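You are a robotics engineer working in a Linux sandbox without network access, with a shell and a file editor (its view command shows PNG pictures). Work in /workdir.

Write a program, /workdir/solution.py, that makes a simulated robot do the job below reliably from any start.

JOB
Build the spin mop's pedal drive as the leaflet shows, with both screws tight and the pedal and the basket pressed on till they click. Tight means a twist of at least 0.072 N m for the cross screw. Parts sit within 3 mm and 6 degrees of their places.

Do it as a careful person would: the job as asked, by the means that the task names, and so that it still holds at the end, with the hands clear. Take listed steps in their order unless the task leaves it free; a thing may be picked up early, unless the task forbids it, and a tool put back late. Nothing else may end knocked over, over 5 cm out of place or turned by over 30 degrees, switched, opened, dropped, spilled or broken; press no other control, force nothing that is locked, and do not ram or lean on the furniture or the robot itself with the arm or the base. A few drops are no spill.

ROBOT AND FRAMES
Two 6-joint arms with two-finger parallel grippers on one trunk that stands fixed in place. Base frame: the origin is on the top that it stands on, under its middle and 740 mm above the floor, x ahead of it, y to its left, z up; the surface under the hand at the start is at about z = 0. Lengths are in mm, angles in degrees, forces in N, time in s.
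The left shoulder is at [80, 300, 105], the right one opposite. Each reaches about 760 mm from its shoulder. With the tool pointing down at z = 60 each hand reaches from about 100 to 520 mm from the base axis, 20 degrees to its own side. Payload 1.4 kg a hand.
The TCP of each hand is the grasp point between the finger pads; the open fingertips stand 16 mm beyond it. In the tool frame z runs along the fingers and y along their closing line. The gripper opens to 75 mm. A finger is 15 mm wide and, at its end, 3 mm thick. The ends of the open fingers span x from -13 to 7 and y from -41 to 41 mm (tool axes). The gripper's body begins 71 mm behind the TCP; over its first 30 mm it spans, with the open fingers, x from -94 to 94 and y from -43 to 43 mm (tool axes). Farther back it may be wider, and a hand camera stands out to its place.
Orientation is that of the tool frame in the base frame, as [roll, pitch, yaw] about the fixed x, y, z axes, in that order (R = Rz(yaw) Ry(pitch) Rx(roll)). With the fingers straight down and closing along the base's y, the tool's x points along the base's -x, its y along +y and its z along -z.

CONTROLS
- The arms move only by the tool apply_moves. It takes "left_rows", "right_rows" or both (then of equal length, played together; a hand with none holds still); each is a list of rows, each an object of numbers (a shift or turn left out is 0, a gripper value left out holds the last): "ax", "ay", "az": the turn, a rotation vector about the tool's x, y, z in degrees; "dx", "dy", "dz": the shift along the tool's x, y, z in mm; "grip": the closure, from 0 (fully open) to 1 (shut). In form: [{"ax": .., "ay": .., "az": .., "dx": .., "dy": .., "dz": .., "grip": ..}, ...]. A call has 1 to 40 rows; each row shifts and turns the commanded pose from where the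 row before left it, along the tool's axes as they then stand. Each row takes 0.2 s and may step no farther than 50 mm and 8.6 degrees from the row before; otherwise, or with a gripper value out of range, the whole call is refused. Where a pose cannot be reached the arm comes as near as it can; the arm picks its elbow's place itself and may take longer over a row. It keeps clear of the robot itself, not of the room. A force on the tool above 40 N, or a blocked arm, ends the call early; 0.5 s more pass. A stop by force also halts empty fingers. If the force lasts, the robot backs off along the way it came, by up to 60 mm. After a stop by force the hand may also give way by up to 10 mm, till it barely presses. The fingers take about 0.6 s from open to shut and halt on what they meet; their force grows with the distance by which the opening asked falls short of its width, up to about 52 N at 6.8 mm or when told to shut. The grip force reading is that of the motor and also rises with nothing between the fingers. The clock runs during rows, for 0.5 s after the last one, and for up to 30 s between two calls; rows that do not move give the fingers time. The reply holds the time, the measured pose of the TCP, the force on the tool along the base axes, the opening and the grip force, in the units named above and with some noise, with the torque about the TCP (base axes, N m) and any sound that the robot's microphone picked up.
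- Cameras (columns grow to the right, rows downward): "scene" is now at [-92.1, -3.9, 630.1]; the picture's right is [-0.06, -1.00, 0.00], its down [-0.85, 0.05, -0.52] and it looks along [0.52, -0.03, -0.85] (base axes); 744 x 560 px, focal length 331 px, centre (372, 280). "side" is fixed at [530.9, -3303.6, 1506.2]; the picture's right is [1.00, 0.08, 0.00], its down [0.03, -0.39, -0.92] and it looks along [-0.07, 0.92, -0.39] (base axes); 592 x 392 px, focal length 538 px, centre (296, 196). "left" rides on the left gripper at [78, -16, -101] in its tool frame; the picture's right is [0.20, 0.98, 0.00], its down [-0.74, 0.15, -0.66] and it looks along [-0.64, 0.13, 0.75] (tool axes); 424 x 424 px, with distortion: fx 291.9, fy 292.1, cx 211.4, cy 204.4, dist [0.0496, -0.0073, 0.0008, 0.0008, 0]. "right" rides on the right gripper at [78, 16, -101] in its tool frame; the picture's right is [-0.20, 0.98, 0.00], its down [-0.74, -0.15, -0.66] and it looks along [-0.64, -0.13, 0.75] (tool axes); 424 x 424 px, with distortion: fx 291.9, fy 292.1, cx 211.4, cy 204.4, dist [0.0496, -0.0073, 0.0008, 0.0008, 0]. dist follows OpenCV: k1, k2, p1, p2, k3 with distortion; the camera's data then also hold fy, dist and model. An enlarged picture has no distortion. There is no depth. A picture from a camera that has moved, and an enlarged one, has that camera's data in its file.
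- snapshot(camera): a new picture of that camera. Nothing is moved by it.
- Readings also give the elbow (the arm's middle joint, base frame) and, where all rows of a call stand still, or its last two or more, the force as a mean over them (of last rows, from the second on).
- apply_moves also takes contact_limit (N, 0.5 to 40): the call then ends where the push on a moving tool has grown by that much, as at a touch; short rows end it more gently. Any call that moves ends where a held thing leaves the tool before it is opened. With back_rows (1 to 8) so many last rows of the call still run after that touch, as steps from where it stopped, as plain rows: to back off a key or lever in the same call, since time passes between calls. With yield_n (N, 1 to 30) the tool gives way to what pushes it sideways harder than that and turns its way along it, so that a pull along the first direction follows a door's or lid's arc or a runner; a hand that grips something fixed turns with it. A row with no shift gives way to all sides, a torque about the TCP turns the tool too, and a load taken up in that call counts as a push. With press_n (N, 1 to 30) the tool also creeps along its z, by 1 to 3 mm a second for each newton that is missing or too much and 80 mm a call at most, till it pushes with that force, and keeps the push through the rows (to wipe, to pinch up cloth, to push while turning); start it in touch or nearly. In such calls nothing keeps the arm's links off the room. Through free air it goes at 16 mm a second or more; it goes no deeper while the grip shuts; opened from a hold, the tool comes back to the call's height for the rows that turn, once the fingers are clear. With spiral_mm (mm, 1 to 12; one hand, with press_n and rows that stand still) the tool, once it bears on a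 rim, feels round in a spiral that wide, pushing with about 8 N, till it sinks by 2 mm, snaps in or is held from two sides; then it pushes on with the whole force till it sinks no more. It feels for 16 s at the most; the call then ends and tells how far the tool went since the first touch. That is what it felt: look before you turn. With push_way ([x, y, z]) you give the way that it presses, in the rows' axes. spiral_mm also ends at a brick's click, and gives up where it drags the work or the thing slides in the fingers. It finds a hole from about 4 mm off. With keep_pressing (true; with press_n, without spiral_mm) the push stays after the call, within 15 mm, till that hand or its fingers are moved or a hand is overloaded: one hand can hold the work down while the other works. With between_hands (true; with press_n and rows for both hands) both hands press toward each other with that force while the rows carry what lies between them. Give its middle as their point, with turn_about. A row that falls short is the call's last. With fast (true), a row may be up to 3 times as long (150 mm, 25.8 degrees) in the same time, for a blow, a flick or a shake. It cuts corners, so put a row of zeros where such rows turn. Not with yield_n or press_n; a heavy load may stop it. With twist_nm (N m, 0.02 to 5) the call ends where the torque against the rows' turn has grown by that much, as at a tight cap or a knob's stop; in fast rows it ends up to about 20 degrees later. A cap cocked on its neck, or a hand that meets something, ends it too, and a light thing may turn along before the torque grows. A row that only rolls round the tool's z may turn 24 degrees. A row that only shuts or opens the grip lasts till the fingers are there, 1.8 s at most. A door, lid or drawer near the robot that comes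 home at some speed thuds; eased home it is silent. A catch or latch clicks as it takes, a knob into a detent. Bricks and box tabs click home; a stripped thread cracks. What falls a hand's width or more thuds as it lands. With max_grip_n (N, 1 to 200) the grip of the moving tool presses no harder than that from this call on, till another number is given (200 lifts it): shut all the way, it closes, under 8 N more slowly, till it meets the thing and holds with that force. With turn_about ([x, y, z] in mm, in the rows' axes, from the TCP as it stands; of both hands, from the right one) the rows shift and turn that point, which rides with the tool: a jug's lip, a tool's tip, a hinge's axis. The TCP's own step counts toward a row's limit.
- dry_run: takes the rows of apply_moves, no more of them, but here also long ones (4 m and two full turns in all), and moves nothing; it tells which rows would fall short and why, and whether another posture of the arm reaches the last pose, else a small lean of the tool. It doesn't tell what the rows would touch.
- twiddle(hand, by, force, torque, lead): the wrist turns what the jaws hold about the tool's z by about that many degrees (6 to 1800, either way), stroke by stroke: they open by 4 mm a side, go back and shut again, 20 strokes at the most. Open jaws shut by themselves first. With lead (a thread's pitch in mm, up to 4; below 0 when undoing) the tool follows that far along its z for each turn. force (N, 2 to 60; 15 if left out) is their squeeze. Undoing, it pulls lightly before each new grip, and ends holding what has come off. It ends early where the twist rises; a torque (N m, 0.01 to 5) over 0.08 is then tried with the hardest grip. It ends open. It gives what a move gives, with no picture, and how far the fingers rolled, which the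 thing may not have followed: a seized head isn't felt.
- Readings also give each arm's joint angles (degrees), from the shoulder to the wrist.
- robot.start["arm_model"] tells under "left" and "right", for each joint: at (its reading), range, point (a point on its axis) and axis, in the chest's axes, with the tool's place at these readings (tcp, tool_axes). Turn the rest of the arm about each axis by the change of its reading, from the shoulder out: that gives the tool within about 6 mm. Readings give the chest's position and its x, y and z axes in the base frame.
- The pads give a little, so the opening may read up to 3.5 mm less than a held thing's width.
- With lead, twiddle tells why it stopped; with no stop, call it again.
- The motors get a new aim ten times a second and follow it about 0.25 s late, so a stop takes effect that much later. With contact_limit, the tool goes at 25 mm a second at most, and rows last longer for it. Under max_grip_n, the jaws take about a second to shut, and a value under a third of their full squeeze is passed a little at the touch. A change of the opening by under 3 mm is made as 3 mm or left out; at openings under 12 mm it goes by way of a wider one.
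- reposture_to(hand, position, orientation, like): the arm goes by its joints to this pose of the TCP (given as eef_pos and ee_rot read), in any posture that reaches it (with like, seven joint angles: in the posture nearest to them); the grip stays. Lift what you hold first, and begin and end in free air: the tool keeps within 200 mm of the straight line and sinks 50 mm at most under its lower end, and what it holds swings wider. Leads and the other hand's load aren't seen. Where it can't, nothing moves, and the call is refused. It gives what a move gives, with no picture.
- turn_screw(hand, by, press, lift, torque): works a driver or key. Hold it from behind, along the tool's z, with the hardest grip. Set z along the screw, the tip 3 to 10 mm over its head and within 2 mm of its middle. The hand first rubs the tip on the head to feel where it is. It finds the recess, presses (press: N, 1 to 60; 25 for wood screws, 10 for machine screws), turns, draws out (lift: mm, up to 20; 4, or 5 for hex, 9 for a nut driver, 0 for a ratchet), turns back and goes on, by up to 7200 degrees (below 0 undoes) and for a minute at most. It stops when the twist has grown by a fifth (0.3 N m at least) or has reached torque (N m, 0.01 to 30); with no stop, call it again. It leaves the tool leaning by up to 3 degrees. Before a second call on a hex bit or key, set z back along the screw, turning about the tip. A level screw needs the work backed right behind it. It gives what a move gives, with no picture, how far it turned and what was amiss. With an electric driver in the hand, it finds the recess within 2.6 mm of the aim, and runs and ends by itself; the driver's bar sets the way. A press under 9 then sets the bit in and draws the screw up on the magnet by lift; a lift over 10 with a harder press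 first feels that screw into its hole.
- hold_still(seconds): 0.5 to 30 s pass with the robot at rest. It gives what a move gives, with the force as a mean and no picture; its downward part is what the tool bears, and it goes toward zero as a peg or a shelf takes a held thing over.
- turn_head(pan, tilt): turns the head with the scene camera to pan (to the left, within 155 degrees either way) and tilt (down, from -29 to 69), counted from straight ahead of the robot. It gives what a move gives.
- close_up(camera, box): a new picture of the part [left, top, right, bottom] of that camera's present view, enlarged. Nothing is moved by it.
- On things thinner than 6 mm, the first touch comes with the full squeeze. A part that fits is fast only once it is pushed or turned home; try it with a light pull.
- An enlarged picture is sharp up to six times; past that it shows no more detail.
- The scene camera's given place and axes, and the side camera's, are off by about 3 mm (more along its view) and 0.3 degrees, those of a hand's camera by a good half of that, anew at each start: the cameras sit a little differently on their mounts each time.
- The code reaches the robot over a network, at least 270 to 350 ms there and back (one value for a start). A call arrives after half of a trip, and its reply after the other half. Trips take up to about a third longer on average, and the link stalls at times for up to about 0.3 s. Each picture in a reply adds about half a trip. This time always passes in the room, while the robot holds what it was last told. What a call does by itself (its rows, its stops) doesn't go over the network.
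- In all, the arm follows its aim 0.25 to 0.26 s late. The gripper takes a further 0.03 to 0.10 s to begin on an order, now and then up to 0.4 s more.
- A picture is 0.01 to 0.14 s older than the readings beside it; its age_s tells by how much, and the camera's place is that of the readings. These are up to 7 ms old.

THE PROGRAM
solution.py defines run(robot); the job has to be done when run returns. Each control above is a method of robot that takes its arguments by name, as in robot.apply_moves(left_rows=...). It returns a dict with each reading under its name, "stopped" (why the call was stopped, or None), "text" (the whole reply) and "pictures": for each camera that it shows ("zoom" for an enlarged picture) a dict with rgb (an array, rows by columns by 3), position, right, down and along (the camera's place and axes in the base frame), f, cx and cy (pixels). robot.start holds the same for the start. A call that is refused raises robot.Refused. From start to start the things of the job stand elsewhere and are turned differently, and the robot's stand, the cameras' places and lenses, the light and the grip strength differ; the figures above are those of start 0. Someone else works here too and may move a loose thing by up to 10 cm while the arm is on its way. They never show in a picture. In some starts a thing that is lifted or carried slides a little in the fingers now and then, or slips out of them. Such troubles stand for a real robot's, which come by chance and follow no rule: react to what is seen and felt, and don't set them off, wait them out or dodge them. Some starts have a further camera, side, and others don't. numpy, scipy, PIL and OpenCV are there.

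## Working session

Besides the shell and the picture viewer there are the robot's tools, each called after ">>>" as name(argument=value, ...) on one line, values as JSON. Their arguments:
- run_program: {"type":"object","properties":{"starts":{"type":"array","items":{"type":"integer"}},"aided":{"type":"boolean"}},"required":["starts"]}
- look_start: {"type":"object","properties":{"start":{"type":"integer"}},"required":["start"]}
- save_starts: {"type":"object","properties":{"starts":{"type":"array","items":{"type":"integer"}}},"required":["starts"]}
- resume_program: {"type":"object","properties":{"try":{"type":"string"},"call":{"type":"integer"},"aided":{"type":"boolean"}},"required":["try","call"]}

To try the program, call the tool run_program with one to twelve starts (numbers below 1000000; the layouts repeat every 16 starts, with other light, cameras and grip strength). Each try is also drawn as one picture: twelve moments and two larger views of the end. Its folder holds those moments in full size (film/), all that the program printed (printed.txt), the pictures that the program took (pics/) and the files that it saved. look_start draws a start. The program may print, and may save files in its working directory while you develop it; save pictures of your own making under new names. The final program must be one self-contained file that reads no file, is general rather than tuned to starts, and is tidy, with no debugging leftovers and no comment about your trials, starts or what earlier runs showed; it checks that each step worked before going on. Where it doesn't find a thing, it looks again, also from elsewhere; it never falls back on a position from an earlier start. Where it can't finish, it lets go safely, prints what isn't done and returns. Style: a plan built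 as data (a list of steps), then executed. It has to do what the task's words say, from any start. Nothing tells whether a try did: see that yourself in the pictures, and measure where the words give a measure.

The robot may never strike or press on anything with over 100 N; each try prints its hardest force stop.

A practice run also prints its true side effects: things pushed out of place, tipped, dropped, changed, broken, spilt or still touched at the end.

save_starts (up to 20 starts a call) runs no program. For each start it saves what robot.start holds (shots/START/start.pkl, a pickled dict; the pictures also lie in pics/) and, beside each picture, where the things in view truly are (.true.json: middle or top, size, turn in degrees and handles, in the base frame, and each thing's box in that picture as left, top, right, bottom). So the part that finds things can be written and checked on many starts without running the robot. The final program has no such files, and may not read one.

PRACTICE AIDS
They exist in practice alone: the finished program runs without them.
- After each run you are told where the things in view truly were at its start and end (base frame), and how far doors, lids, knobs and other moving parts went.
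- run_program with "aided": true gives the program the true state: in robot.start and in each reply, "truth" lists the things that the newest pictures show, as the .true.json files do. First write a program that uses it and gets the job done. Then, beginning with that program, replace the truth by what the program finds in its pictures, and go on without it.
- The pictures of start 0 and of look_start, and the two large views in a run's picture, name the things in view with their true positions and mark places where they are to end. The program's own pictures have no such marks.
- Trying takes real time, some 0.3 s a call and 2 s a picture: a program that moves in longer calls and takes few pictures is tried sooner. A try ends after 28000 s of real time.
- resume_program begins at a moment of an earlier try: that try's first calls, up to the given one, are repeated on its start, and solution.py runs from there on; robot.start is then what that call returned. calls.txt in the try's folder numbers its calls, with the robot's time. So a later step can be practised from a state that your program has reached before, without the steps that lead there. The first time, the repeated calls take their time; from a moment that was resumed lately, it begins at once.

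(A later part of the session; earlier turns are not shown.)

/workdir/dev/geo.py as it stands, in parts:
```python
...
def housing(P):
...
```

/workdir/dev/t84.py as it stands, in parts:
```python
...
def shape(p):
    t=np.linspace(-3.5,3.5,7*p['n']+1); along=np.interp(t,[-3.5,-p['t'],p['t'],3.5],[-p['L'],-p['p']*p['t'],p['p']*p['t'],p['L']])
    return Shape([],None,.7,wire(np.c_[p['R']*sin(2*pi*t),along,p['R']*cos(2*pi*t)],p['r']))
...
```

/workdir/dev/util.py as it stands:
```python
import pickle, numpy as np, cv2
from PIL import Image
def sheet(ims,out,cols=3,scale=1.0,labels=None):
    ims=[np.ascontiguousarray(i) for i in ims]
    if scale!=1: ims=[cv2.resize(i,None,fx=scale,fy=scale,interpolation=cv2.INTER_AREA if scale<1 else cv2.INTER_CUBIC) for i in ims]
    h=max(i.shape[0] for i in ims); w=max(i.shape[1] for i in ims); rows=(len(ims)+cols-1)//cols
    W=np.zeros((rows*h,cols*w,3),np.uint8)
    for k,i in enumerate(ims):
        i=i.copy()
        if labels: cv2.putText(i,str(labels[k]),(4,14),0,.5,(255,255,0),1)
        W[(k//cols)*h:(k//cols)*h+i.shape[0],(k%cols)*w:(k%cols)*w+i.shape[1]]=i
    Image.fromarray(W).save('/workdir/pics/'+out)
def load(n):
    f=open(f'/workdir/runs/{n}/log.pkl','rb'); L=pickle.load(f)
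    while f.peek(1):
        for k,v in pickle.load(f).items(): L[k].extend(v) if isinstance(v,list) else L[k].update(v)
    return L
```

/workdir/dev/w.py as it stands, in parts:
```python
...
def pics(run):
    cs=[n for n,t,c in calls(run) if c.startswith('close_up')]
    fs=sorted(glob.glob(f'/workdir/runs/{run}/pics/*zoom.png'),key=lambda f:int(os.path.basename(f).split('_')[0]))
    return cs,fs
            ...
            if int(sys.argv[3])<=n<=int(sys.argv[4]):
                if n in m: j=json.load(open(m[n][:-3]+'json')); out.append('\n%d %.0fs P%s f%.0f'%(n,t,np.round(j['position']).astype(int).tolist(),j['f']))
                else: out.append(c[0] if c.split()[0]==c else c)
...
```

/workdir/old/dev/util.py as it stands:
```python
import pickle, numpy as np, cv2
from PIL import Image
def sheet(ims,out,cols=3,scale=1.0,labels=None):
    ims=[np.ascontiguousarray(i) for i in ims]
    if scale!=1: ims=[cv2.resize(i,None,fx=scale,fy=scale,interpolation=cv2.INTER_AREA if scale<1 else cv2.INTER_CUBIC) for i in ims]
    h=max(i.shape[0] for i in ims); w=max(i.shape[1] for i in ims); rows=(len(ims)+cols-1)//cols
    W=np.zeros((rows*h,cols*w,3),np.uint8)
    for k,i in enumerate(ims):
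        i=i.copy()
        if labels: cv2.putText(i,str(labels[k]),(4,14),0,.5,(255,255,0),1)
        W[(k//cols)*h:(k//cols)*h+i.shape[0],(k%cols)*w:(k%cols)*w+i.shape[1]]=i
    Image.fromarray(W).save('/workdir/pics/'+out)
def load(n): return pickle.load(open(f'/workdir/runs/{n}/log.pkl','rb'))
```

>>> run_program(starts=[114,115,116,117,118,119,120,121,122,123])

```text
start 114: the program ran to its end; ended at 2117 s after 1335 calls; force stops 0; side effects: none; picture: runs/053_start114/film.png
truly, at the start (base frame, mm): gear housing middle [366.0, -124.0, 18.0], turned -88.0 degrees; toothed bar middle [345.0, 61.0, 10.0], turned -102.0 degrees; yellow gear middle [177.0, -309.0, 15.0], turned -57.0 degrees; red spindle middle [533.0, -158.0, 32.0], turned 176.0 degrees; white gear middle [123.0, 130.0, 15.0], turned 178.0 degrees; gear cover middle [376.0, 200.0, 19.0], turned 176.0 degrees; cross screw middle [492.0, -178.0, 3.0], turned -1.0 degrees; spin basket middle [407.0, -394.0, 31.0], turned 94.0 degrees; pedal middle [547.0, -275.0, 8.0], turned -150.0 degrees; screw block middle [253.0, -353.0, 6.0], turned -91.0 degrees; leaflet middle [608.0, 121.0, 133.0], turned -89.0 degrees; spring rest middle [448.0, 29.0, 5.0], turned -101.0 degrees; cross screwdriver middle [226.0, -82.0, 15.0], turned -97.0 degrees
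truly, at the end (base frame, mm): gear housing middle [340.0, -128.0, 18.0], turned -146.0 degrees; toothed bar middle [373.0, -89.0, 15.0], turned -146.0 degrees; gear cover middle [357.0, -153.0, 32.0], turned -146.0 degrees; cross screw middle [398.0, -83.0, 34.0], turned 141.0 degrees; cross screw middle [436.0, -139.0, 34.0], turned 87.0 degrees; spin basket middle [308.0, -187.0, 84.0], turned 67.0 degrees; pedal middle [350.0, -54.0, 23.0], turned -146.0 degrees; screw block middle [253.0, -353.0, 6.0], turned -91.0 degrees; cross screwdriver middle [217.0, -92.0, 15.0], turned -98.0 degrees; spring rest middle [449.0, 32.0, 5.0], turned -101.0 degrees; leaflet middle [608.0, 121.0, 133.0], turned -89.0 degrees
Done: set the housing down within easy reach.
Done: lay the toothed bar in its channel.
Done: lay the spring behind the bar.
Trying to put the yellow gear on the middle pin: the yellow gear is not seen in its place.
Done: put the yellow gear on the middle pin.
Done: put the red spindle on the end pin.
Done: put the white gear on the first pin.
Done: put the cover on.
Done: stand screw 1 in its hole.
Done: stand screw 2 in its hole.
Done: run screw 1 down.
Done: run screw 2 down.
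Done: tighten screw 1.
Done: tighten screw 2.
Done: put the screwdriver back.
Trying to press the pedal on till it clicks: the pedal is not where it was seen.
Done: press the pedal on till it clicks.
Done: press the basket on till it clicks.

start 115: the program ran to its end; ended at 2315 s after 1446 calls; force stops 0; side effects: none; picture: runs/053_start115/film.png
truly, at the start (base frame, mm): gear housing middle [374.0, -93.0, 18.0], turned -94.0 degrees; toothed bar middle [350.0, 52.0, 10.0], turned 95.0 degrees; yellow gear middle [500.0, -215.0, 15.0], turned 138.0 degrees; red spindle middle [507.0, -321.0, 32.0], turned -177.0 degrees; white gear middle [200.0, 168.0, 15.0], turned 46.0 degrees; gear cover middle [424.0, 239.0, 19.0], turned 61.0 degrees; cross screw middle [441.0, -287.0, 3.0], turned 13.0 degrees; spin basket middle [441.0, -433.0, 31.0], turned 105.0 degrees; pedal middle [157.0, -206.0, 8.0], turned -99.0 degrees; screw block middle [242.0, -360.0, 6.0], turned -94.0 degrees; cross screwdriver middle [235.0, -185.0, 15.0], turned -91.0 degrees; spring rest middle [454.0, 72.0, 5.0], turned -89.0 degrees; leaflet middle [641.0, 99.0, 133.0], turned -94.0 degrees
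truly, at the end (base frame, mm): gear housing middle [372.0, -110.0, 18.0], turned -27.0 degrees; toothed bar middle [321.0, -101.0, 15.0], turned -27.0 degrees; white gear middle [358.0, -68.0, 20.0], turned 87.0 degrees; gear cover middle [385.0, -84.0, 32.0], turned -28.0 degrees; spin basket middle [439.0, -109.0, 84.0], turned 100.0 degrees; pedal middle [302.0, -139.0, 23.0], turned -26.0 degrees; screw block middle [242.0, -360.0, 6.0], turned -94.0 degrees; cross screwdriver middle [226.0, -194.0, 15.0], turned -91.0 degrees; spring rest middle [454.0, 74.0, 5.0], turned -89.0 degrees; leaflet middle [641.0, 99.0, 133.0], turned -94.0 degrees
Done: set the housing down within easy reach.
Trying to lay the toothed bar in its channel: the left hand cannot reach that far.
Trying to lay the toothed bar in its channel: the bar is not where it was seen.
Done: lay the toothed bar in its channel.
Trying to lay the spring behind the bar: the spring is not seen in its place.
Done: lay the spring behind the bar.
Done: put the yellow gear on the middle pin.
Done: put the red spindle on the end pin.
Trying to put the white gear on the first pin: the right arm was stopped: stopped in row 5 (right hand): the held thing left the tool; the commanded pose is now the measured one.
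Done: put the white gear on the first pin.
Done: put the cover on.
Trying to stand screw 1 in its hole: the screw 1 is not seen in its place.
Trying to stand screw 1 in its hole: the screw 1 is not where it was seen.
Done: stand screw 1 in its hole.
Trying to stand screw 2 in its hole: the screw 2 is not where it was seen.
Done: stand screw 2 in its hole.
Done: run screw 1 down.
Done: run screw 2 down.
Done: tighten screw 1.
Done: tighten screw 2.
Done: put the screwdriver back.
Done: press the pedal on till it clicks.
Done: press the basket on till it clicks.

start 116: the program ran to its end; ended at 2144 s after 1387 calls; force stops 1, the hardest at 40 N; side effects: none; picture: runs/053_start116/film.png
truly, at the start (base frame, mm): gear housing middle [462.0, -36.0, 18.0], turned 173.0 degrees; toothed bar middle [372.0, 206.0, 10.0], turned -66.0 degrees; return spring middle [595.0, -113.0, 12.0], turned 2.0 degrees; yellow gear middle [181.0, -13.0, 15.0], turned 18.0 degrees; red spindle middle [290.0, -49.0, 32.0], turned 45.0 degrees; white gear middle [533.0, 252.0, 15.0], turned -88.0 degrees; gear cover middle [719.0, -23.0, 19.0], turned -133.0 degrees; cross screw middle [297.0, 38.0, 3.0], turned 139.0 degrees; spin basket middle [164.0, -140.0, 31.0], turned 0.0 degrees; pedal middle [333.0, -190.0, 8.0], turned -133.0 degrees; cross screwdriver middle [487.0, 118.0, 15.0], turned -165.0 degrees; screw block middle [167.0, 62.0, 6.0], turned -178.0 degrees; spring rest middle [594.0, -113.0, 5.0], turned -178.0 degrees; leaflet middle [668.0, -250.0, 133.0], turned -178.0 degrees
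truly, at the end (base frame, mm): gear housing middle [286.0, 135.0, 18.0], turned 21.0 degrees; toothed bar middle [244.0, 105.0, 15.0], turned 21.0 degrees; white gear middle [246.0, 153.0, 20.0], turned -132.0 degrees; gear cover middle [276.0, 162.0, 32.0], turned 20.0 degrees; spin basket middle [331.0, 185.0, 84.0], turned 60.0 degrees; pedal middle [259.0, 66.0, 23.0], turned -159.0 degrees; screw block middle [167.0, 62.0, 6.0], turned -178.0 degrees; cross screwdriver middle [477.0, 129.0, 15.0], turned -165.0 degrees; spring rest middle [594.0, -113.0, 5.0], turned -178.0 degrees; leaflet middle [668.0, -250.0, 133.0], turned -178.0 degrees
Done: set the housing down within easy reach.
Trying to lay the toothed bar in its channel: the bar is not seen in its place.
Done: lay the toothed bar in its channel.
Done: lay the spring behind the bar.
Done: put the yellow gear on the middle pin.
Done: put the red spindle on the end pin.
Done: put the white gear on the first pin.
Done: put the cover on.
Done: stand screw 1 in its hole.
Done: stand screw 2 in its hole.
Done: run screw 1 down.
Done: run screw 2 down.
Trying to tighten screw 1: the right arm was stopped: out of reach.
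Trying to tighten screw 1: the left hand has no free way.
Trying to tighten screw 1: the left hand has no free way.
Trying to tighten screw 1: the left hand has no free way.
Done: tighten screw 1.
Done: tighten screw 2.
Done: put the screwdriver back.
Done: press the pedal on till it clicks.
Done: press the basket on till it clicks.

start 117: the program ran to its end; ended at 1875 s after 1248 calls; force stops 0; side effects: none; picture: runs/053_start117/film.png
truly, at the start (base frame, mm): gear housing middle [368.0, -69.0, 18.0], turned -92.0 degrees; toothed bar middle [165.0, 105.0, 10.0], turned -20.0 degrees; return spring middle [398.0, 95.0, 12.0], turned 73.0 degrees; yellow gear middle [152.0, -128.0, 15.0], turned -73.0 degrees; red spindle middle [443.0, -341.0, 32.0], turned -27.0 degrees; white gear middle [290.0, 126.0, 15.0], turned 27.0 degrees; gear cover middle [244.0, 297.0, 19.0], turned 30.0 degrees; cross screw middle [556.0, -143.0, 3.0], turned 24.0 degrees; spin basket middle [274.0, -474.0, 31.0], turned -160.0 degrees; pedal middle [642.0, -212.0, 8.0], turned 172.0 degrees; screw block middle [273.0, -338.0, 6.0], turned -89.0 degrees; spring rest middle [398.0, 93.0, 5.0], turned -107.0 degrees; leaflet middle [610.0, 168.0, 133.0], turned -89.0 degrees; cross screwdriver middle [227.0, -86.0, 15.0], turned -92.0 degrees
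truly, at the end (base frame, mm): gear housing middle [346.0, -96.0, 18.0], turned -32.0 degrees; toothed bar middle [296.0, -83.0, 15.0], turned -31.0 degrees; yellow gear middle [376.0, -79.0, 20.0], turned -92.0 degrees; red spindle middle [412.0, -101.0, 37.0], turned -11.0 degrees; white gear middle [336.0, -53.0, 20.0], turned -25.0 degrees; gear cover middle [360.0, -72.0, 32.0], turned -32.0 degrees; spin basket middle [412.0, -101.0, 84.0], turned -101.0 degrees; pedal middle [274.0, -119.0, 23.0], turned 149.0 degrees; screw block middle [273.0, -338.0, 6.0], turned -89.0 degrees; cross screwdriver middle [220.0, -96.0, 15.0], turned -93.0 degrees; spring rest middle [398.0, 94.0, 5.0], turned -107.0 degrees; leaflet middle [610.0, 168.0, 133.0], turned -89.0 degrees
Done: set the housing down within easy reach.
Trying to lay the toothed bar in its channel: the bar is not seen in its place.
Trying to lay the toothed bar in its channel: the fingers missed the bar.
Done: lay the toothed bar in its channel.
Done: lay the spring behind the bar.
Done: put the yellow gear on the middle pin.
Done: put the red spindle on the end pin.
Done: put the white gear on the first pin.
Done: put the cover on.
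Done: stand screw 1 in its hole.
Done: stand screw 2 in its hole.
Done: run screw 1 down.
Done: run screw 2 down.
Done: tighten screw 1.
Done: tighten screw 2.
Done: put the screwdriver back.
Done: press the pedal on till it clicks.
Done: press the basket on till it clicks.

start 118: the program ran to its end; ended at 2159 s after 1362 calls; force stops 0; side effects: none; picture: runs/053_start118/film.png
truly, at the start (base frame, mm): gear housing middle [352.0, -212.0, 18.0], turned -111.0 degrees; toothed bar middle [316.0, -6.0, 10.0], turned 42.0 degrees; return spring middle [421.0, -4.0, 12.0], turned 79.0 degrees; yellow gear middle [70.0, -436.0, 15.0], turned 136.0 degrees; red spindle middle [584.0, -381.0, 32.0], turned -43.0 degrees; white gear middle [160.0, 74.0, 15.0], turned 80.0 degrees; gear cover middle [370.0, 179.0, 19.0], turned 86.0 degrees; spin basket middle [341.0, -558.0, 31.0], turned -66.0 degrees; pedal middle [599.0, -289.0, 8.0], turned 104.0 degrees; screw block middle [220.0, -473.0, 6.0], turned -90.0 degrees; cross screwdriver middle [176.0, -185.0, 15.0], turned -74.0 degrees; spring rest middle [421.0, -5.0, 5.0], turned -101.0 degrees; leaflet middle [589.0, 11.0, 133.0], turned -90.0 degrees
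truly, at the end (base frame, mm): gear housing middle [316.0, -169.0, 18.0], turned -146.0 degrees; toothed bar middle [349.0, -129.0, 15.0], turned -146.0 degrees; yellow gear middle [320.0, -204.0, 20.0], turned -69.0 degrees; gear cover middle [332.0, -192.0, 32.0], turned -146.0 degrees; cross screw middle [375.0, -123.0, 34.0], turned 164.0 degrees; cross screw middle [413.0, -180.0, 34.0], turned 117.0 degrees; spin basket middle [284.0, -227.0, 84.0], turned -21.0 degrees; pedal middle [325.0, -94.0, 23.0], turned -145.0 degrees; cross screwdriver middle [168.0, -190.0, 15.0], turned -75.0 degrees; screw block middle [220.0, -473.0, 6.0], turned -90.0 degrees; spring rest middle [422.0, 0.0, 5.0], turned -101.0 degrees; leaflet middle [589.0, 11.0, 133.0], turned -90.0 degrees
Done: set the housing down within easy reach.
Done: lay the toothed bar in its channel.
Done: lay the spring behind the bar.
Done: put the yellow gear on the middle pin.
Done: put the red spindle on the end pin.
Trying to put the white gear on the first pin: the right arm was stopped: stopped in row 8 (right hand): the held thing left the tool; the commanded pose is now the measured one.
Done: put the white gear on the first pin.
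Trying to put the cover on: the right arm was stopped: stopped in row 6 (right hand): the held thing left the tool; the commanded pose is now the measured one.
Trying to put the cover on: the housing has moved.
Done: put the cover on.
Done: stand screw 1 in its hole.
Done: stand screw 2 in its hole.
Done: run screw 1 down.
Done: run screw 2 down.
Done: tighten screw 1.
Done: tighten screw 2.
Done: put the screwdriver back.
Done: press the pedal on till it clicks.
Trying to press the basket on till it clicks: the fingers missed the basket.
Done: press the basket on till it clicks.

start 119: the program ran to its end; ended at 2014 s after 1213 calls; force stops 0; side effects: none; picture: runs/053_start119/film.png
truly, at the start (base frame, mm): gear housing middle [406.0, -89.0, 18.0], turned 114.0 degrees; toothed bar middle [137.0, 98.0, 10.0], turned -109.0 degrees; return spring middle [458.0, 86.0, 12.0], turned 121.0 degrees; yellow gear middle [142.0, 6.0, 15.0], turned 127.0 degrees; red spindle middle [202.0, -227.0, 32.0], turned -136.0 degrees; white gear middle [335.0, 225.0, 15.0], turned 175.0 degrees; gear cover middle [280.0, 353.0, 19.0], turned 19.0 degrees; cross screw middle [361.0, -447.0, 3.0], turned -90.0 degrees; spin basket middle [369.0, -341.0, 31.0], turned -95.0 degrees; pedal middle [589.0, -246.0, 8.0], turned 121.0 degrees; screw block middle [258.0, -324.0, 6.0], turned -90.0 degrees; spring rest middle [459.0, 85.0, 5.0], turned -59.0 degrees; leaflet middle [625.0, 162.0, 133.0], turned -90.0 degrees; cross screwdriver middle [238.0, -59.0, 15.0], turned -90.0 degrees
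truly, at the end (base frame, mm): gear housing middle [443.0, -104.0, 18.0], turned 83.0 degrees; white gear middle [408.0, -131.0, 20.0], turned 119.0 degrees; gear cover middle [414.0, -101.0, 32.0], turned 83.0 degrees; cross screw middle [371.0, -170.0, 34.0], turned 75.0 degrees; cross screw middle [439.0, -178.0, 34.0], turned 158.0 degrees; spin basket middle [419.0, -41.0, 84.0], turned -27.0 degrees; pedal middle [492.0, -160.0, 23.0], turned 83.0 degrees; screw block middle [258.0, -324.0, 6.0], turned -90.0 degrees; cross screwdriver middle [229.0, -67.0, 15.0], turned -90.0 degrees; spring rest middle [458.0, 86.0, 5.0], turned -59.0 degrees; leaflet middle [625.0, 162.0, 133.0], turned -90.0 degrees
Done: set the housing down within easy reach.
Done: lay the toothed bar in its channel.
Done: lay the spring behind the bar.
Done: put the yellow gear on the middle pin.
Done: put the red spindle on the end pin.
Done: put the white gear on the first pin.
Done: put the cover on.
Done: stand screw 1 in its hole.
Done: stand screw 2 in its hole.
Done: run screw 1 down.
Done: run screw 2 down.
Done: tighten screw 1.
Done: tighten screw 2.
Done: put the screwdriver back.
Trying to press the pedal on till it clicks: the pedal is not where it was seen.
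Done: press the pedal on till it clicks.
Done: press the basket on till it clicks.

start 120: the program ran to its end; ended at 1470 s after 913 calls; force stops 0; side effects: none; picture: runs/053_start120/film.png
truly, at the start (base frame, mm): gear housing middle [343.0, 15.0, 18.0], turned -87.0 degrees; toothed bar middle [265.0, 197.0, 10.0], turned -92.0 degrees; return spring middle [405.0, 155.0, 12.0], turned 124.0 degrees; yellow gear middle [534.0, -81.0, 15.0], turned 135.0 degrees; red spindle middle [384.0, -218.0, 32.0], turned 20.0 degrees; white gear middle [95.0, 139.0, 15.0], turned -52.0 degrees; gear cover middle [347.0, 357.0, 19.0], turned 161.0 degrees; spin basket middle [381.0, -374.0, 31.0], turned 92.0 degrees; pedal middle [344.0, -132.0, 8.0], turned 170.0 degrees; spring rest middle [406.0, 154.0, 5.0], turned -56.0 degrees; screw block middle [250.0, -269.0, 6.0], turned -89.0 degrees; leaflet middle [590.0, 202.0, 133.0], turned -86.0 degrees; cross screwdriver middle [217.0, -33.0, 15.0], turned -81.0 degrees
truly, at the end (base frame, mm): gear housing middle [304.0, 11.0, 18.0], turned -101.0 degrees; toothed bar middle [299.0, 63.0, 15.0], turned -101.0 degrees; return spring middle [372.0, 52.0, 11.0], turned 79.0 degrees; yellow gear middle [331.0, -12.0, 20.0], turned 116.0 degrees; gear cover middle [332.0, 5.0, 32.0], turned -101.0 degrees; cross screw middle [380.0, 71.0, 34.0], turned 161.0 degrees; cross screw middle [314.0, 85.0, 34.0], turned -145.0 degrees; spin basket middle [323.0, -54.0, 84.0], turned 131.0 degrees; pedal middle [257.0, 71.0, 23.0], turned -102.0 degrees; screw block middle [250.0, -269.0, 6.0], turned -89.0 degrees; spring rest middle [406.0, 154.0, 5.0], turned -55.0 degrees; cross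 screwdriver middle [207.0, -42.0, 15.0], turned -81.0 degrees; leaflet middle [590.0, 202.0, 133.0], turned -86.0 degrees
Done: set the housing down within easy reach.
Done: lay the toothed bar in its channel.
Done: lay the spring behind the bar.
Done: put the yellow gear on the middle pin.
Done: put the red spindle on the end pin.
Done: put the white gear on the first pin.
Done: put the cover on.
Done: stand screw 1 in its hole.
Done: stand screw 2 in its hole.
Done: run screw 1 down.
Done: run screw 2 down.
Done: tighten screw 1.
Done: tighten screw 2.
Done: put the screwdriver back.
Done: press the pedal on till it clicks.
Done: press the basket on till it clicks.

start 121: the program ran to its end; ended at 1849 s after 1192 calls; force stops 0; side effects: none; picture: runs/053_start121/film.png
truly, at the start (base frame, mm): gear housing middle [382.0, -54.0, 18.0], turned 180.0 degrees; toothed bar middle [210.0, 332.0, 10.0], turned 41.0 degrees; return spring middle [436.0, 106.0, 12.0], turned 105.0 degrees; yellow gear middle [435.0, -287.0, 15.0], turned 35.0 degrees; red spindle middle [483.0, -423.0, 32.0], turned -163.0 degrees; white gear middle [166.0, 174.0, 15.0], turned 169.0 degrees; gear cover middle [331.0, 136.0, 19.0], turned 106.0 degrees; cross screw middle [385.0, -395.0, 3.0], turned 0.0 degrees; spin basket middle [595.0, -317.0, 31.0], turned -26.0 degrees; pedal middle [569.0, -187.0, 8.0], turned -51.0 degrees; screw block middle [292.0, -321.0, 6.0], turned -83.0 degrees; leaflet middle [569.0, 229.0, 133.0], turned -86.0 degrees; spring rest middle [436.0, 104.0, 5.0], turned -75.0 degrees; cross screwdriver middle [224.0, -23.0, 15.0], turned -92.0 degrees
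truly, at the end (base frame, mm): gear housing middle [371.0, -110.0, 18.0], turned -3.0 degrees; toothed bar middle [321.0, -122.0, 15.0], turned -3.0 degrees; yellow gear middle [389.0, -80.0, 20.0], turned 63.0 degrees; red spindle middle [432.0, -82.0, 37.0], turned -122.0 degrees; white gear middle [342.0, -77.0, 20.0], turned 103.0 degrees; gear cover middle [372.0, -81.0, 32.0], turned -3.0 degrees; spin basket middle [432.0, -82.0, 84.0], turned 59.0 degrees; pedal middle [319.0, -164.0, 23.0], turned -3.0 degrees; screw block middle [292.0, -321.0, 6.0], turned -83.0 degrees; spring rest middle [436.0, 105.0, 5.0], turned -75.0 degrees; leaflet middle [569.0, 229.0, 133.0], turned -86.0 degrees; cross screwdriver middle [211.0, -21.0, 15.0], turned -92.0 degrees
Done: set the housing down within easy reach.
Done: lay the toothed bar in its channel.
Done: lay the spring behind the bar.
Done: put the yellow gear on the middle pin.
Done: put the red spindle on the end pin.
Trying to put the white gear on the first pin: the housing is not where it was seen.
Done: put the white gear on the first pin.
Done: put the cover on.
Done: stand screw 1 in its hole.
Done: stand screw 2 in its hole.
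Done: run screw 1 down.
Done: run screw 2 down.
Done: tighten screw 1.
Trying to tighten screw 2: the right hand has no free way.
Done: tighten screw 2.
Done: put the screwdriver back.
Done: press the pedal on till it clicks.
Done: press the basket on till it clicks.

start 122: the program ran to its end; ended at 2144 s after 1364 calls; force stops 0; side effects: none; picture: runs/053_start122/film.png
truly, at the start (base frame, mm): gear housing middle [384.0, -29.0, 18.0], turned -83.0 degrees; toothed bar middle [359.0, 160.0, 10.0], turned -84.0 degrees; return spring middle [475.0, 109.0, 12.0], turned 122.0 degrees; yellow gear middle [381.0, -234.0, 15.0], turned -135.0 degrees; red spindle middle [590.0, -182.0, 32.0], turned 126.0 degrees; white gear middle [191.0, 132.0, 15.0], turned -117.0 degrees; gear cover middle [403.0, 326.0, 19.0], turned -92.0 degrees; spin basket middle [433.0, -422.0, 31.0], turned -51.0 degrees; pedal middle [101.0, -138.0, 8.0], turned 67.0 degrees; screw block middle [268.0, -318.0, 6.0], turned -89.0 degrees; spring rest middle [476.0, 108.0, 5.0], turned -58.0 degrees; leaflet middle [622.0, 176.0, 133.0], turned -91.0 degrees; cross screwdriver middle [246.0, -75.0, 15.0], turned -100.0 degrees
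truly, at the end (base frame, mm): gear housing middle [342.0, -138.0, 18.0], turned -62.0 degrees; toothed bar middle [306.0, -101.0, 15.0], turned -61.0 degrees; yellow gear middle [377.0, -138.0, 20.0], turned -126.0 degrees; red spindle middle [397.0, -176.0, 37.0], turned 88.0 degrees; white gear middle [354.0, -96.0, 20.0], turned -179.0 degrees; gear cover middle [367.0, -124.0, 32.0], turned -62.0 degrees; spin basket middle [397.0, -176.0, 84.0], turned -2.0 degrees; pedal middle [269.0, -121.0, 23.0], turned 119.0 degrees; screw block middle [268.0, -318.0, 6.0], turned -89.0 degrees; cross screwdriver middle [231.0, -73.0, 15.0], turned -99.0 degrees; spring rest middle [475.0, 109.0, 5.0], turned -58.0 degrees; leaflet middle [622.0, 176.0, 133.0], turned -91.0 degrees
Done: set the housing down within easy reach.
Done: lay the toothed bar in its channel.
Done: lay the spring behind the bar.
Done: put the yellow gear on the middle pin.
Done: put the red spindle on the end pin.
Done: put the white gear on the first pin.
Trying to put the cover on: the cover is not seen in its place.
Trying to put the cover on: the cover is not seen in its place.
Trying to put the cover on: the fingers missed the housing.
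Done: put the cover on.
Done: stand screw 1 in its hole.
Done: stand screw 2 in its hole.
Done: run screw 1 down.
Done: run screw 2 down.
Done: tighten screw 1.
Done: tighten screw 2.
Done: put the screwdriver back.
Done: press the pedal on till it clicks.
Done: press the basket on till it clicks.

start 123: the program ran to its end; ended at 1734 s after 1090 calls; force stops 0; side effects: none; picture: runs/053_start123/film.png
truly, at the start (base frame, mm): gear housing middle [374.0, -174.0, 18.0], turned 92.0 degrees; toothed bar middle [431.0, 74.0, 10.0], turned -135.0 degrees; return spring middle [332.0, 31.0, 12.0], turned 74.0 degrees; yellow gear middle [137.0, -436.0, 15.0], turned 102.0 degrees; red spindle middle [343.0, -308.0, 32.0], turned -48.0 degrees; white gear middle [125.0, 34.0, 15.0], turned 15.0 degrees; gear cover middle [381.0, 247.0, 19.0], turned 118.0 degrees; spin basket middle [442.0, -438.0, 31.0], turned 150.0 degrees; pedal middle [232.0, -281.0, 8.0], turned -96.0 degrees; cross screwdriver middle [194.0, -128.0, 15.0], turned -81.0 degrees; spring rest middle [332.0, 29.0, 5.0], turned -106.0 degrees; leaflet middle [623.0, 62.0, 133.0], turned -89.0 degrees
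truly, at the end (base frame, mm): gear housing middle [247.0, 191.0, 18.0], turned 174.0 degrees; gear cover middle [244.0, 164.0, 32.0], turned 174.0 degrees; cross screw middle [321.0, 189.0, 34.0], turned 173.0 degrees; spin basket middle [185.0, 167.0, 84.0], turned -110.0 degrees; pedal middle [302.0, 244.0, 23.0], turned -6.0 degrees; screw block middle [269.0, -432.0, 6.0], turned -89.0 degrees; cross screwdriver middle [186.0, -139.0, 15.0], turned -82.0 degrees; spring rest middle [332.0, 30.0, 5.0], turned -106.0 degrees; leaflet middle [623.0, 62.0, 133.0], turned -89.0 degrees
Done: set the housing down within easy reach.
Done: lay the toothed bar in its channel.
Done: lay the spring behind the bar.
Done: put the yellow gear on the middle pin.
Done: put the red spindle on the end pin.
Done: put the white gear on the first pin.
Done: put the cover on.
Done: stand screw 1 in its hole.
Done: stand screw 2 in its hole.
Done: run screw 1 down.
Done: run screw 2 down.
Done: tighten screw 1.
Done: tighten screw 2.
Done: put the screwdriver back.
Done: press the pedal on till it clicks.
Done: press the basket on till it clicks.
```

```bash
cd /workdir; cmp solution.py runs/053_start114/solution.py && echo same file as was run; cat > dev/t111.py <<'E'
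import numpy as np
# start: housing(x,y,yaw), parts {name:(x,y,z,yaw)}
D={114:((340,-128,-146),dict(cover=(357,-153,32,-146),bar=(373,-89,15,-146),pedal=(350,-54,23,-146),basket=(308,-187,84,0),s1=(398,-83,34,0),s2=(436,-139,34,0))),
115:((372,-110,-27),dict(cover=(385,-84,32,-28),bar=(321,-101,15,-27),pedal=(302,-139,23,-26),basket=(439,-109,84,0),white=(358,-68,20,0))),
116:((286,135,21),dict(cover=(276,162,32,20),bar=(244,105,15,21),pedal=(259,66,23,-159),basket=(331,185,84,0),white=(246,153,20,0))),
117:((346,-96,-32),dict(cover=(360,-72,32,-32),bar=(296,-83,15,-31),pedal=(274,-119,23,149),basket=(412,-101,84,0),white=(336,-53,20,0),yellow=(376,-79,20,0))),
118:((316,-169,-146),dict(cover=(332,-192,32,-146),bar=(349,-129,15,-146),pedal=(325,-94,23,-145),basket=(284,-227,84,0),yellow=(320,-204,20,0),s1=(375,-123,34,0),s2=(413,-180,34,0))),
119:((443,-104,83),dict(cover=(414,-101,32,83),pedal=(492,-160,23,83),basket=(419,-41,84,0),white=(408,-131,20,0),s1=(439,-178,34,0),s2=(371,-170,34,0))),
120:((304,11,-101),dict(cover=(332,5,32,-101),bar=(299,63,15,-101),pedal=(257,71,23,-102),basket=(323,-54,84,0),yellow=(331,-12,20,0),spring=(372,52,11,79),s1=(314,85,34,0),s2=(380,71,34,0))),
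121:((371,-110,-3),dict(cover=(372,-81,32,-3),bar=(321,-122,15,-3),pedal=(319,-164,23,-3),basket=(432,-82,84,0),white=(342,-77,20,0),yellow=(389,-80,20,0))),
122:((342,-138,-62),dict(cover=(367,-124,32,-62),bar=(306,-101,15,-61),pedal=(269,-121,23,119),basket=(397,-176,84,0),white=(354,-96,20,0),yellow=(377,-138,20,0))),
123:((247,191,174),dict(cover=(244,164,32,174),pedal=(302,244,23,-6),basket=(185,167,84,0),s1=(321,189,34,0)))}
for s,((x,y,a),P) in D.items():
    c,n=np.cos(np.radians(a)),np.sin(np.radians(a)); o=[]
    for k,(u,v,z,b) in P.items():
        o.append('%s %.0f,%.0f,%d'%(k,c*(u-x)+n*(v-y),-n*(u-x)+c*(v-y)-29,z)+('/%d'%((b-a+90)%180-90) if k in('cover','bar','pedal','spring') else ''))
    print(s,' | '.join(o))
E
python dev/t111.py; cat > dev/t112.py <<'E'
from w import *
ims=[];labs=[]
for s in range(114,124):
    cs,fs=pics(f'053_start{s}')
    for n,f in list(zip(cs,fs))[-2:]:
        im=np.array(Image.open(f).convert('RGB')); im=cv2.resize(im,(int(im.shape[1]*320/im.shape[0]),320),interpolation=cv2.INTER_AREA)
        ims.append(im[:,(im.shape[1]-320)//2:][:,:320].copy()); labs.append(f'{s}:{n}')
sheet(ims,'a.png',4,1,labs)
E
python dev/t112.py; grep -n "TIGHT" src/*.py | head -3; grep -i "stop" runs/053_start116/calls.txt | head; cat runs/053_start116/printed.txt | grep -n -i "force\|stopped"
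```

```text
same file as was run
114 cover -0,1,32/0 | bar -49,-43,15/0 | pedal -50,-85,23/0 | basket 60,2,84 | s1 -73,-34,34 | s2 -73,34,34
115 cover -0,0,32/-1 | bar -50,-44,15/0 | pedal -49,-87,23/1 | basket 59,2,84 | white -32,2,20
116 cover 0,-0,32/-1 | bar -50,-42,15/0 | pedal -50,-84,23/0 | basket 60,2,84 | white -31,2,20
117 cover -1,-1,32/0 | bar -49,-44,15/1 | pedal -49,-87,23/1 | basket 59,2,84 | white -31,2,20 | yellow 16,1,20
118 cover -0,-1,32/0 | bar -50,-44,15/0 | pedal -49,-86,23/1 | basket 59,1,84 | yellow 16,2,20 | s1 -75,-34,34 | s2 -74,34,34
119 cover -1,0,32/0 | pedal -50,-84,23/0 | basket 60,2,84 | white -31,2,20 | s1 -74,-34,34 | s2 -74,34,34
120 cover 1,-0,32/0 | bar -50,-44,15/0 | pedal -50,-87,23/-1 | basket 60,2,84 | yellow 17,2,20 | spring -53,30,11/0 | s1 -75,-33,34 | s2 -73,34,34
121 cover -1,0,32/0 | bar -49,-44,15/0 | pedal -49,-86,23/0 | basket 59,2,84 | white -31,2,20 | yellow 16,2,20
122 cover -1,-0,32/0 | bar -50,-43,15/1 | pedal -49,-85,23/1 | basket 59,2,84 | white -31,1,20 | yellow 16,2,20
123 cover 0,-2,32/0 | pedal -49,-87,23/0 | basket 59,1,84 | s1 -74,-35,34
src/n_screw.py:14:    RECESS, TIGHT = 2.5, 0.13
src/n_screw.py:209:                if arm.twist(at) > self.TIGHT or force > 12:
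13:Trying to tighten screw 1: the right arm was stopped: out of reach.
```

View /workdir/pics/a.png

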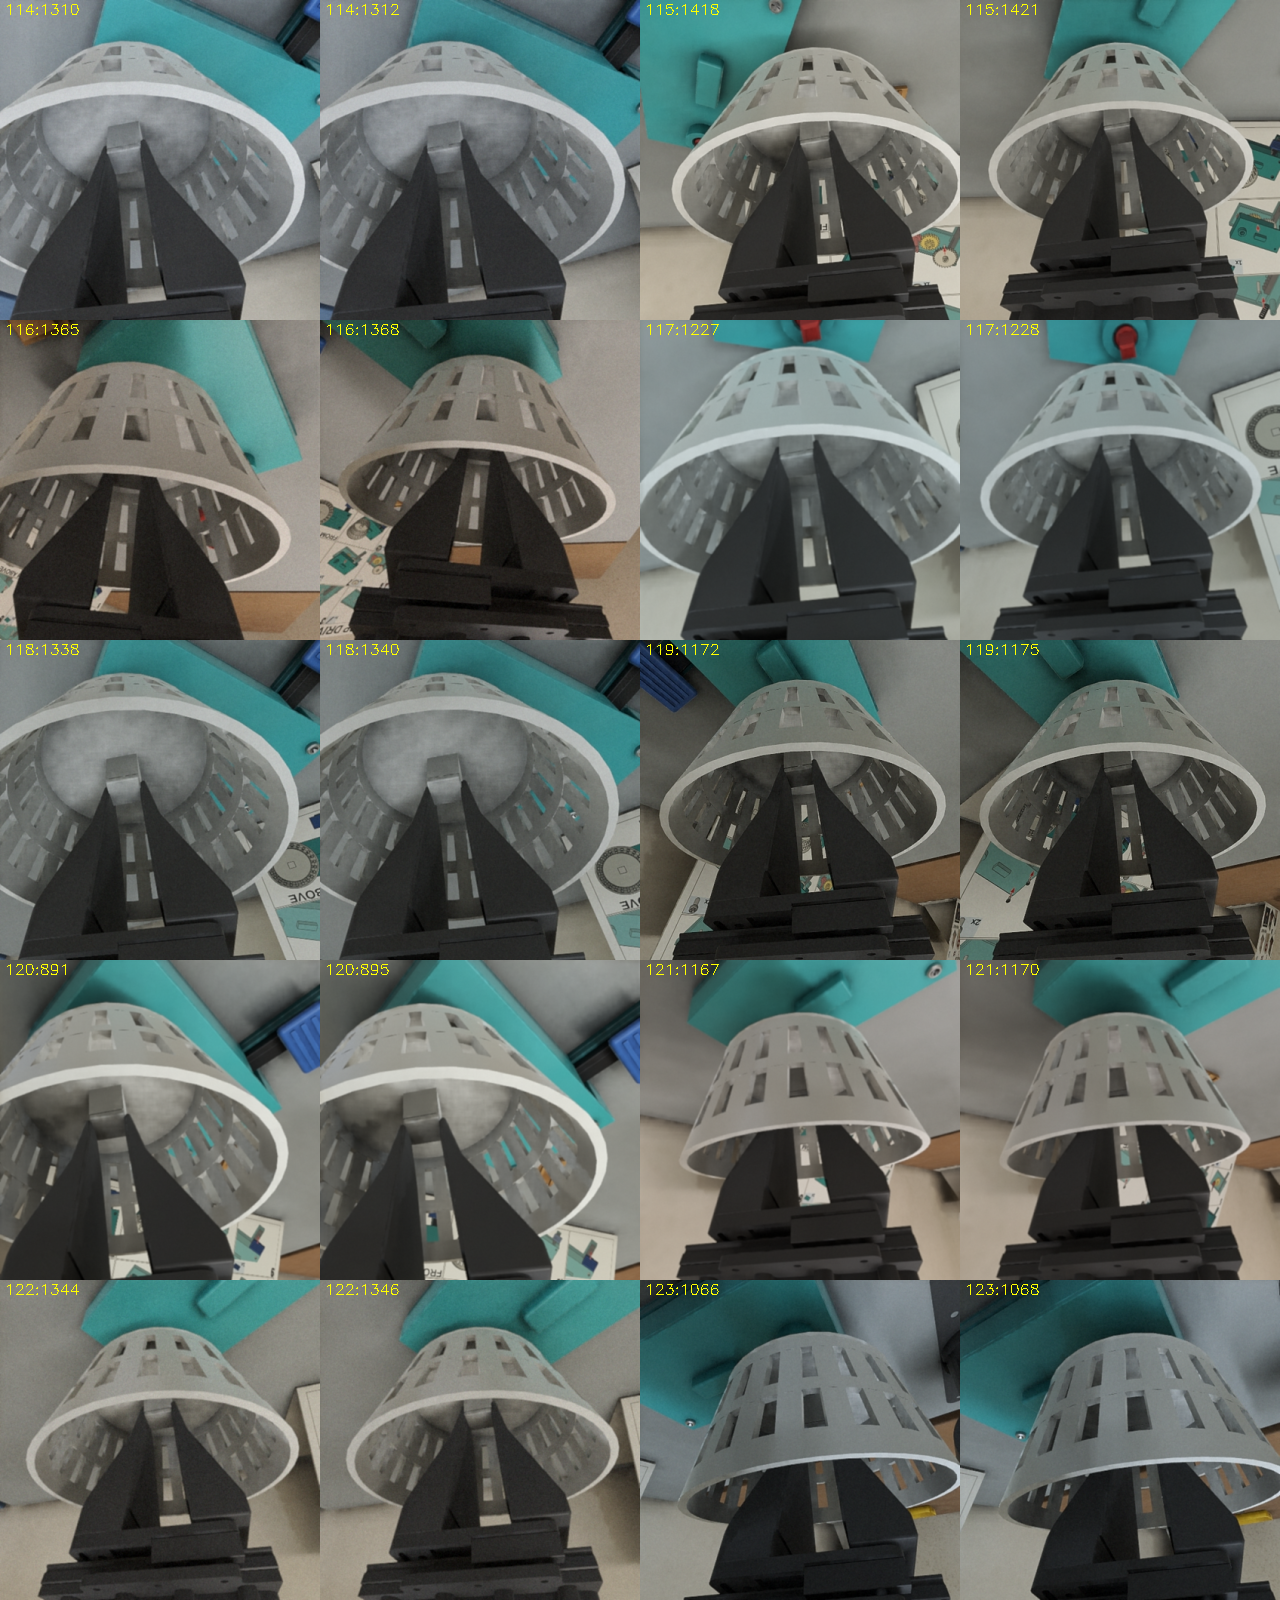

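View /workdir/runs/053_start116/film.png

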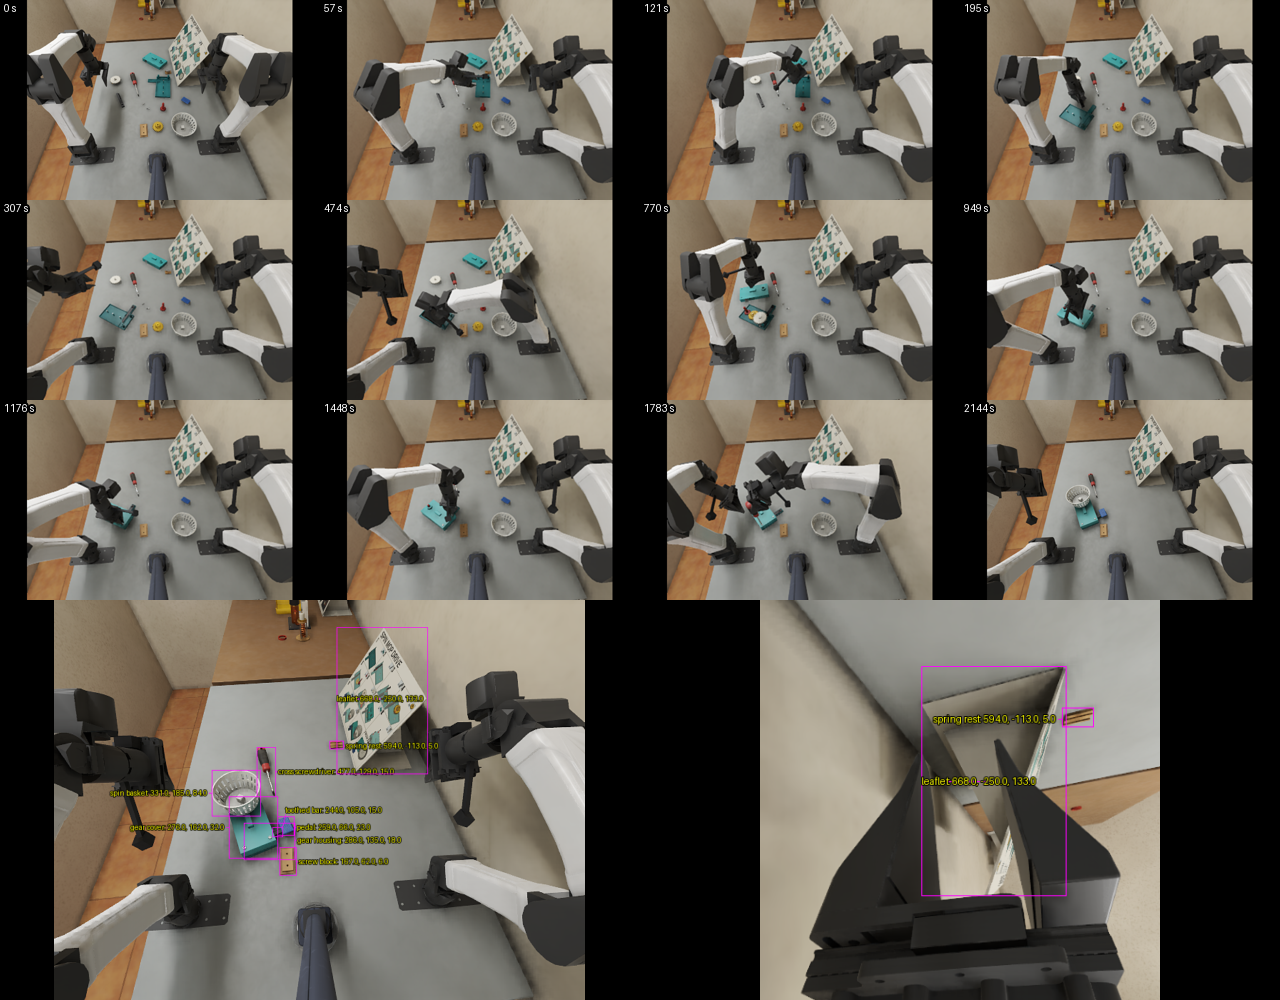

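```bash
cd /workdir; cat > dev/t113.py <<'E'
from w import *
import pickle
S={}
for s in range(114,124):
    cs,fs=pics(f'053_start{s}'); R=[]
    for n,f in zip(cs,fs):
        im=cv2.imread(f,cv2.IMREAD_REDUCED_COLOR_4); h,sa,v=cv2.split(cv2.cvtColor(im,cv2.COLOR_BGR2HSV)); j=json.load(open(f[:-3]+'json'))
        R.append((n,f,((h>20)&(h<34)&(sa>150)).mean(),((h>75)&(h<98)&(sa>100)).mean(),j['position'],j['f']))
    S[s]=R
pickle.dump(S,open('/workdir/dev/p53.pkl','wb'))
def tile(f,z=424):
    im=np.array(Image.open(f).convert('RGB')); im=cv2.resize(im,(int(im.shape[1]*z/im.shape[0]),z),interpolation=cv2.INTER_AREA); return im[:,(im.shape[1]-z)//2:][:,:z].copy()
a=[];la=[];b=[];lb=[]
for s,R in S.items():
    r=[r for r in R if r[2]>.012 and r[3]>.08 and r[4][2]<500 and r[0]<.62*R[-1][0]][-1]; a.append(tile(r[1],380)); la.append(f'{s}:{r[0]}')
    # last picture of the last long series from one camera place: the watcher at the second screw
    k=[i for i in range(5,len(R)) if R[i][4][2]<500 and np.linalg.norm(np.subtract(R[i][4],R[i-5][4]))<1.5 and R[i][3]>.05][-1]
    b.append(tile(R[k][1],380)); lb.append(f'{s}:{R[k][0]}')
sheet(a,'a.png',4,1,la); sheet(b,'b.png',4,1,lb)
E
timeout 200 python dev/t113.py; python dev/w.py 053_start116 -c 955 1130 | cut -c1-100 | awk 'NF>6' | tail -42
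```

```text
961 1552s P[446, 93, 103] f299 d a 
964 1556s P[174, -28, 124] f299 a a a a a a a a a a a a 
977 1575s P[157, -8, 132] f299 d a r d a 
983 1586s P[267, -35, 197] f299 a 
985 1589s P[239, -29, 154] f299 a a a a a a a 
993 1601s P[239, -31, 161] f299 d a r d a 
1001 1614s P[139, 268, 224] f535 a 
1004 1618s P[139, 268, 224] f665 a a a a a 
1011 1626s P[139, 268, 224] f677 a a 
1015 1630s P[139, 268, 224] f592 a a a a a a a a a a a a a 
1029 1654s P[139, 268, 224] f602 a 
1031 1656s P[139, 268, 224] f419 a 
1033 1659s P[139, 268, 224] f420 a 
1035 1661s P[139, 268, 224] f419 a 
1037 1663s P[139, 268, 224] f420 a 
1039 1666s P[139, 268, 224] f420 a 
1041 1668s P[139, 268, 224] f420 a 
1043 1670s P[139, 268, 224] f420 a 
1045 1673s P[139, 268, 224] f420 a 
1047 1675s P[139, 268, 224] f420 a 
1049 1678s P[139, 268, 224] f420 a 
1051 1680s P[139, 268, 224] f420 a 
1053 1682s P[139, 268, 224] f420 a 
1055 1685s P[139, 268, 224] f420 a 
1057 1687s P[139, 268, 224] f420 a a a h r a r d d d d d h r a d d d d d h r a r d d d d d h r a r d
1105 1733s P[165, 294, 233] f583 a a a 
1110 1739s P[165, 294, 233] f696 a a a a a 
1117 1747s P[165, 294, 233] f722 a a a 
1122 1753s P[165, 294, 233] f631 a a a a a a a a
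```

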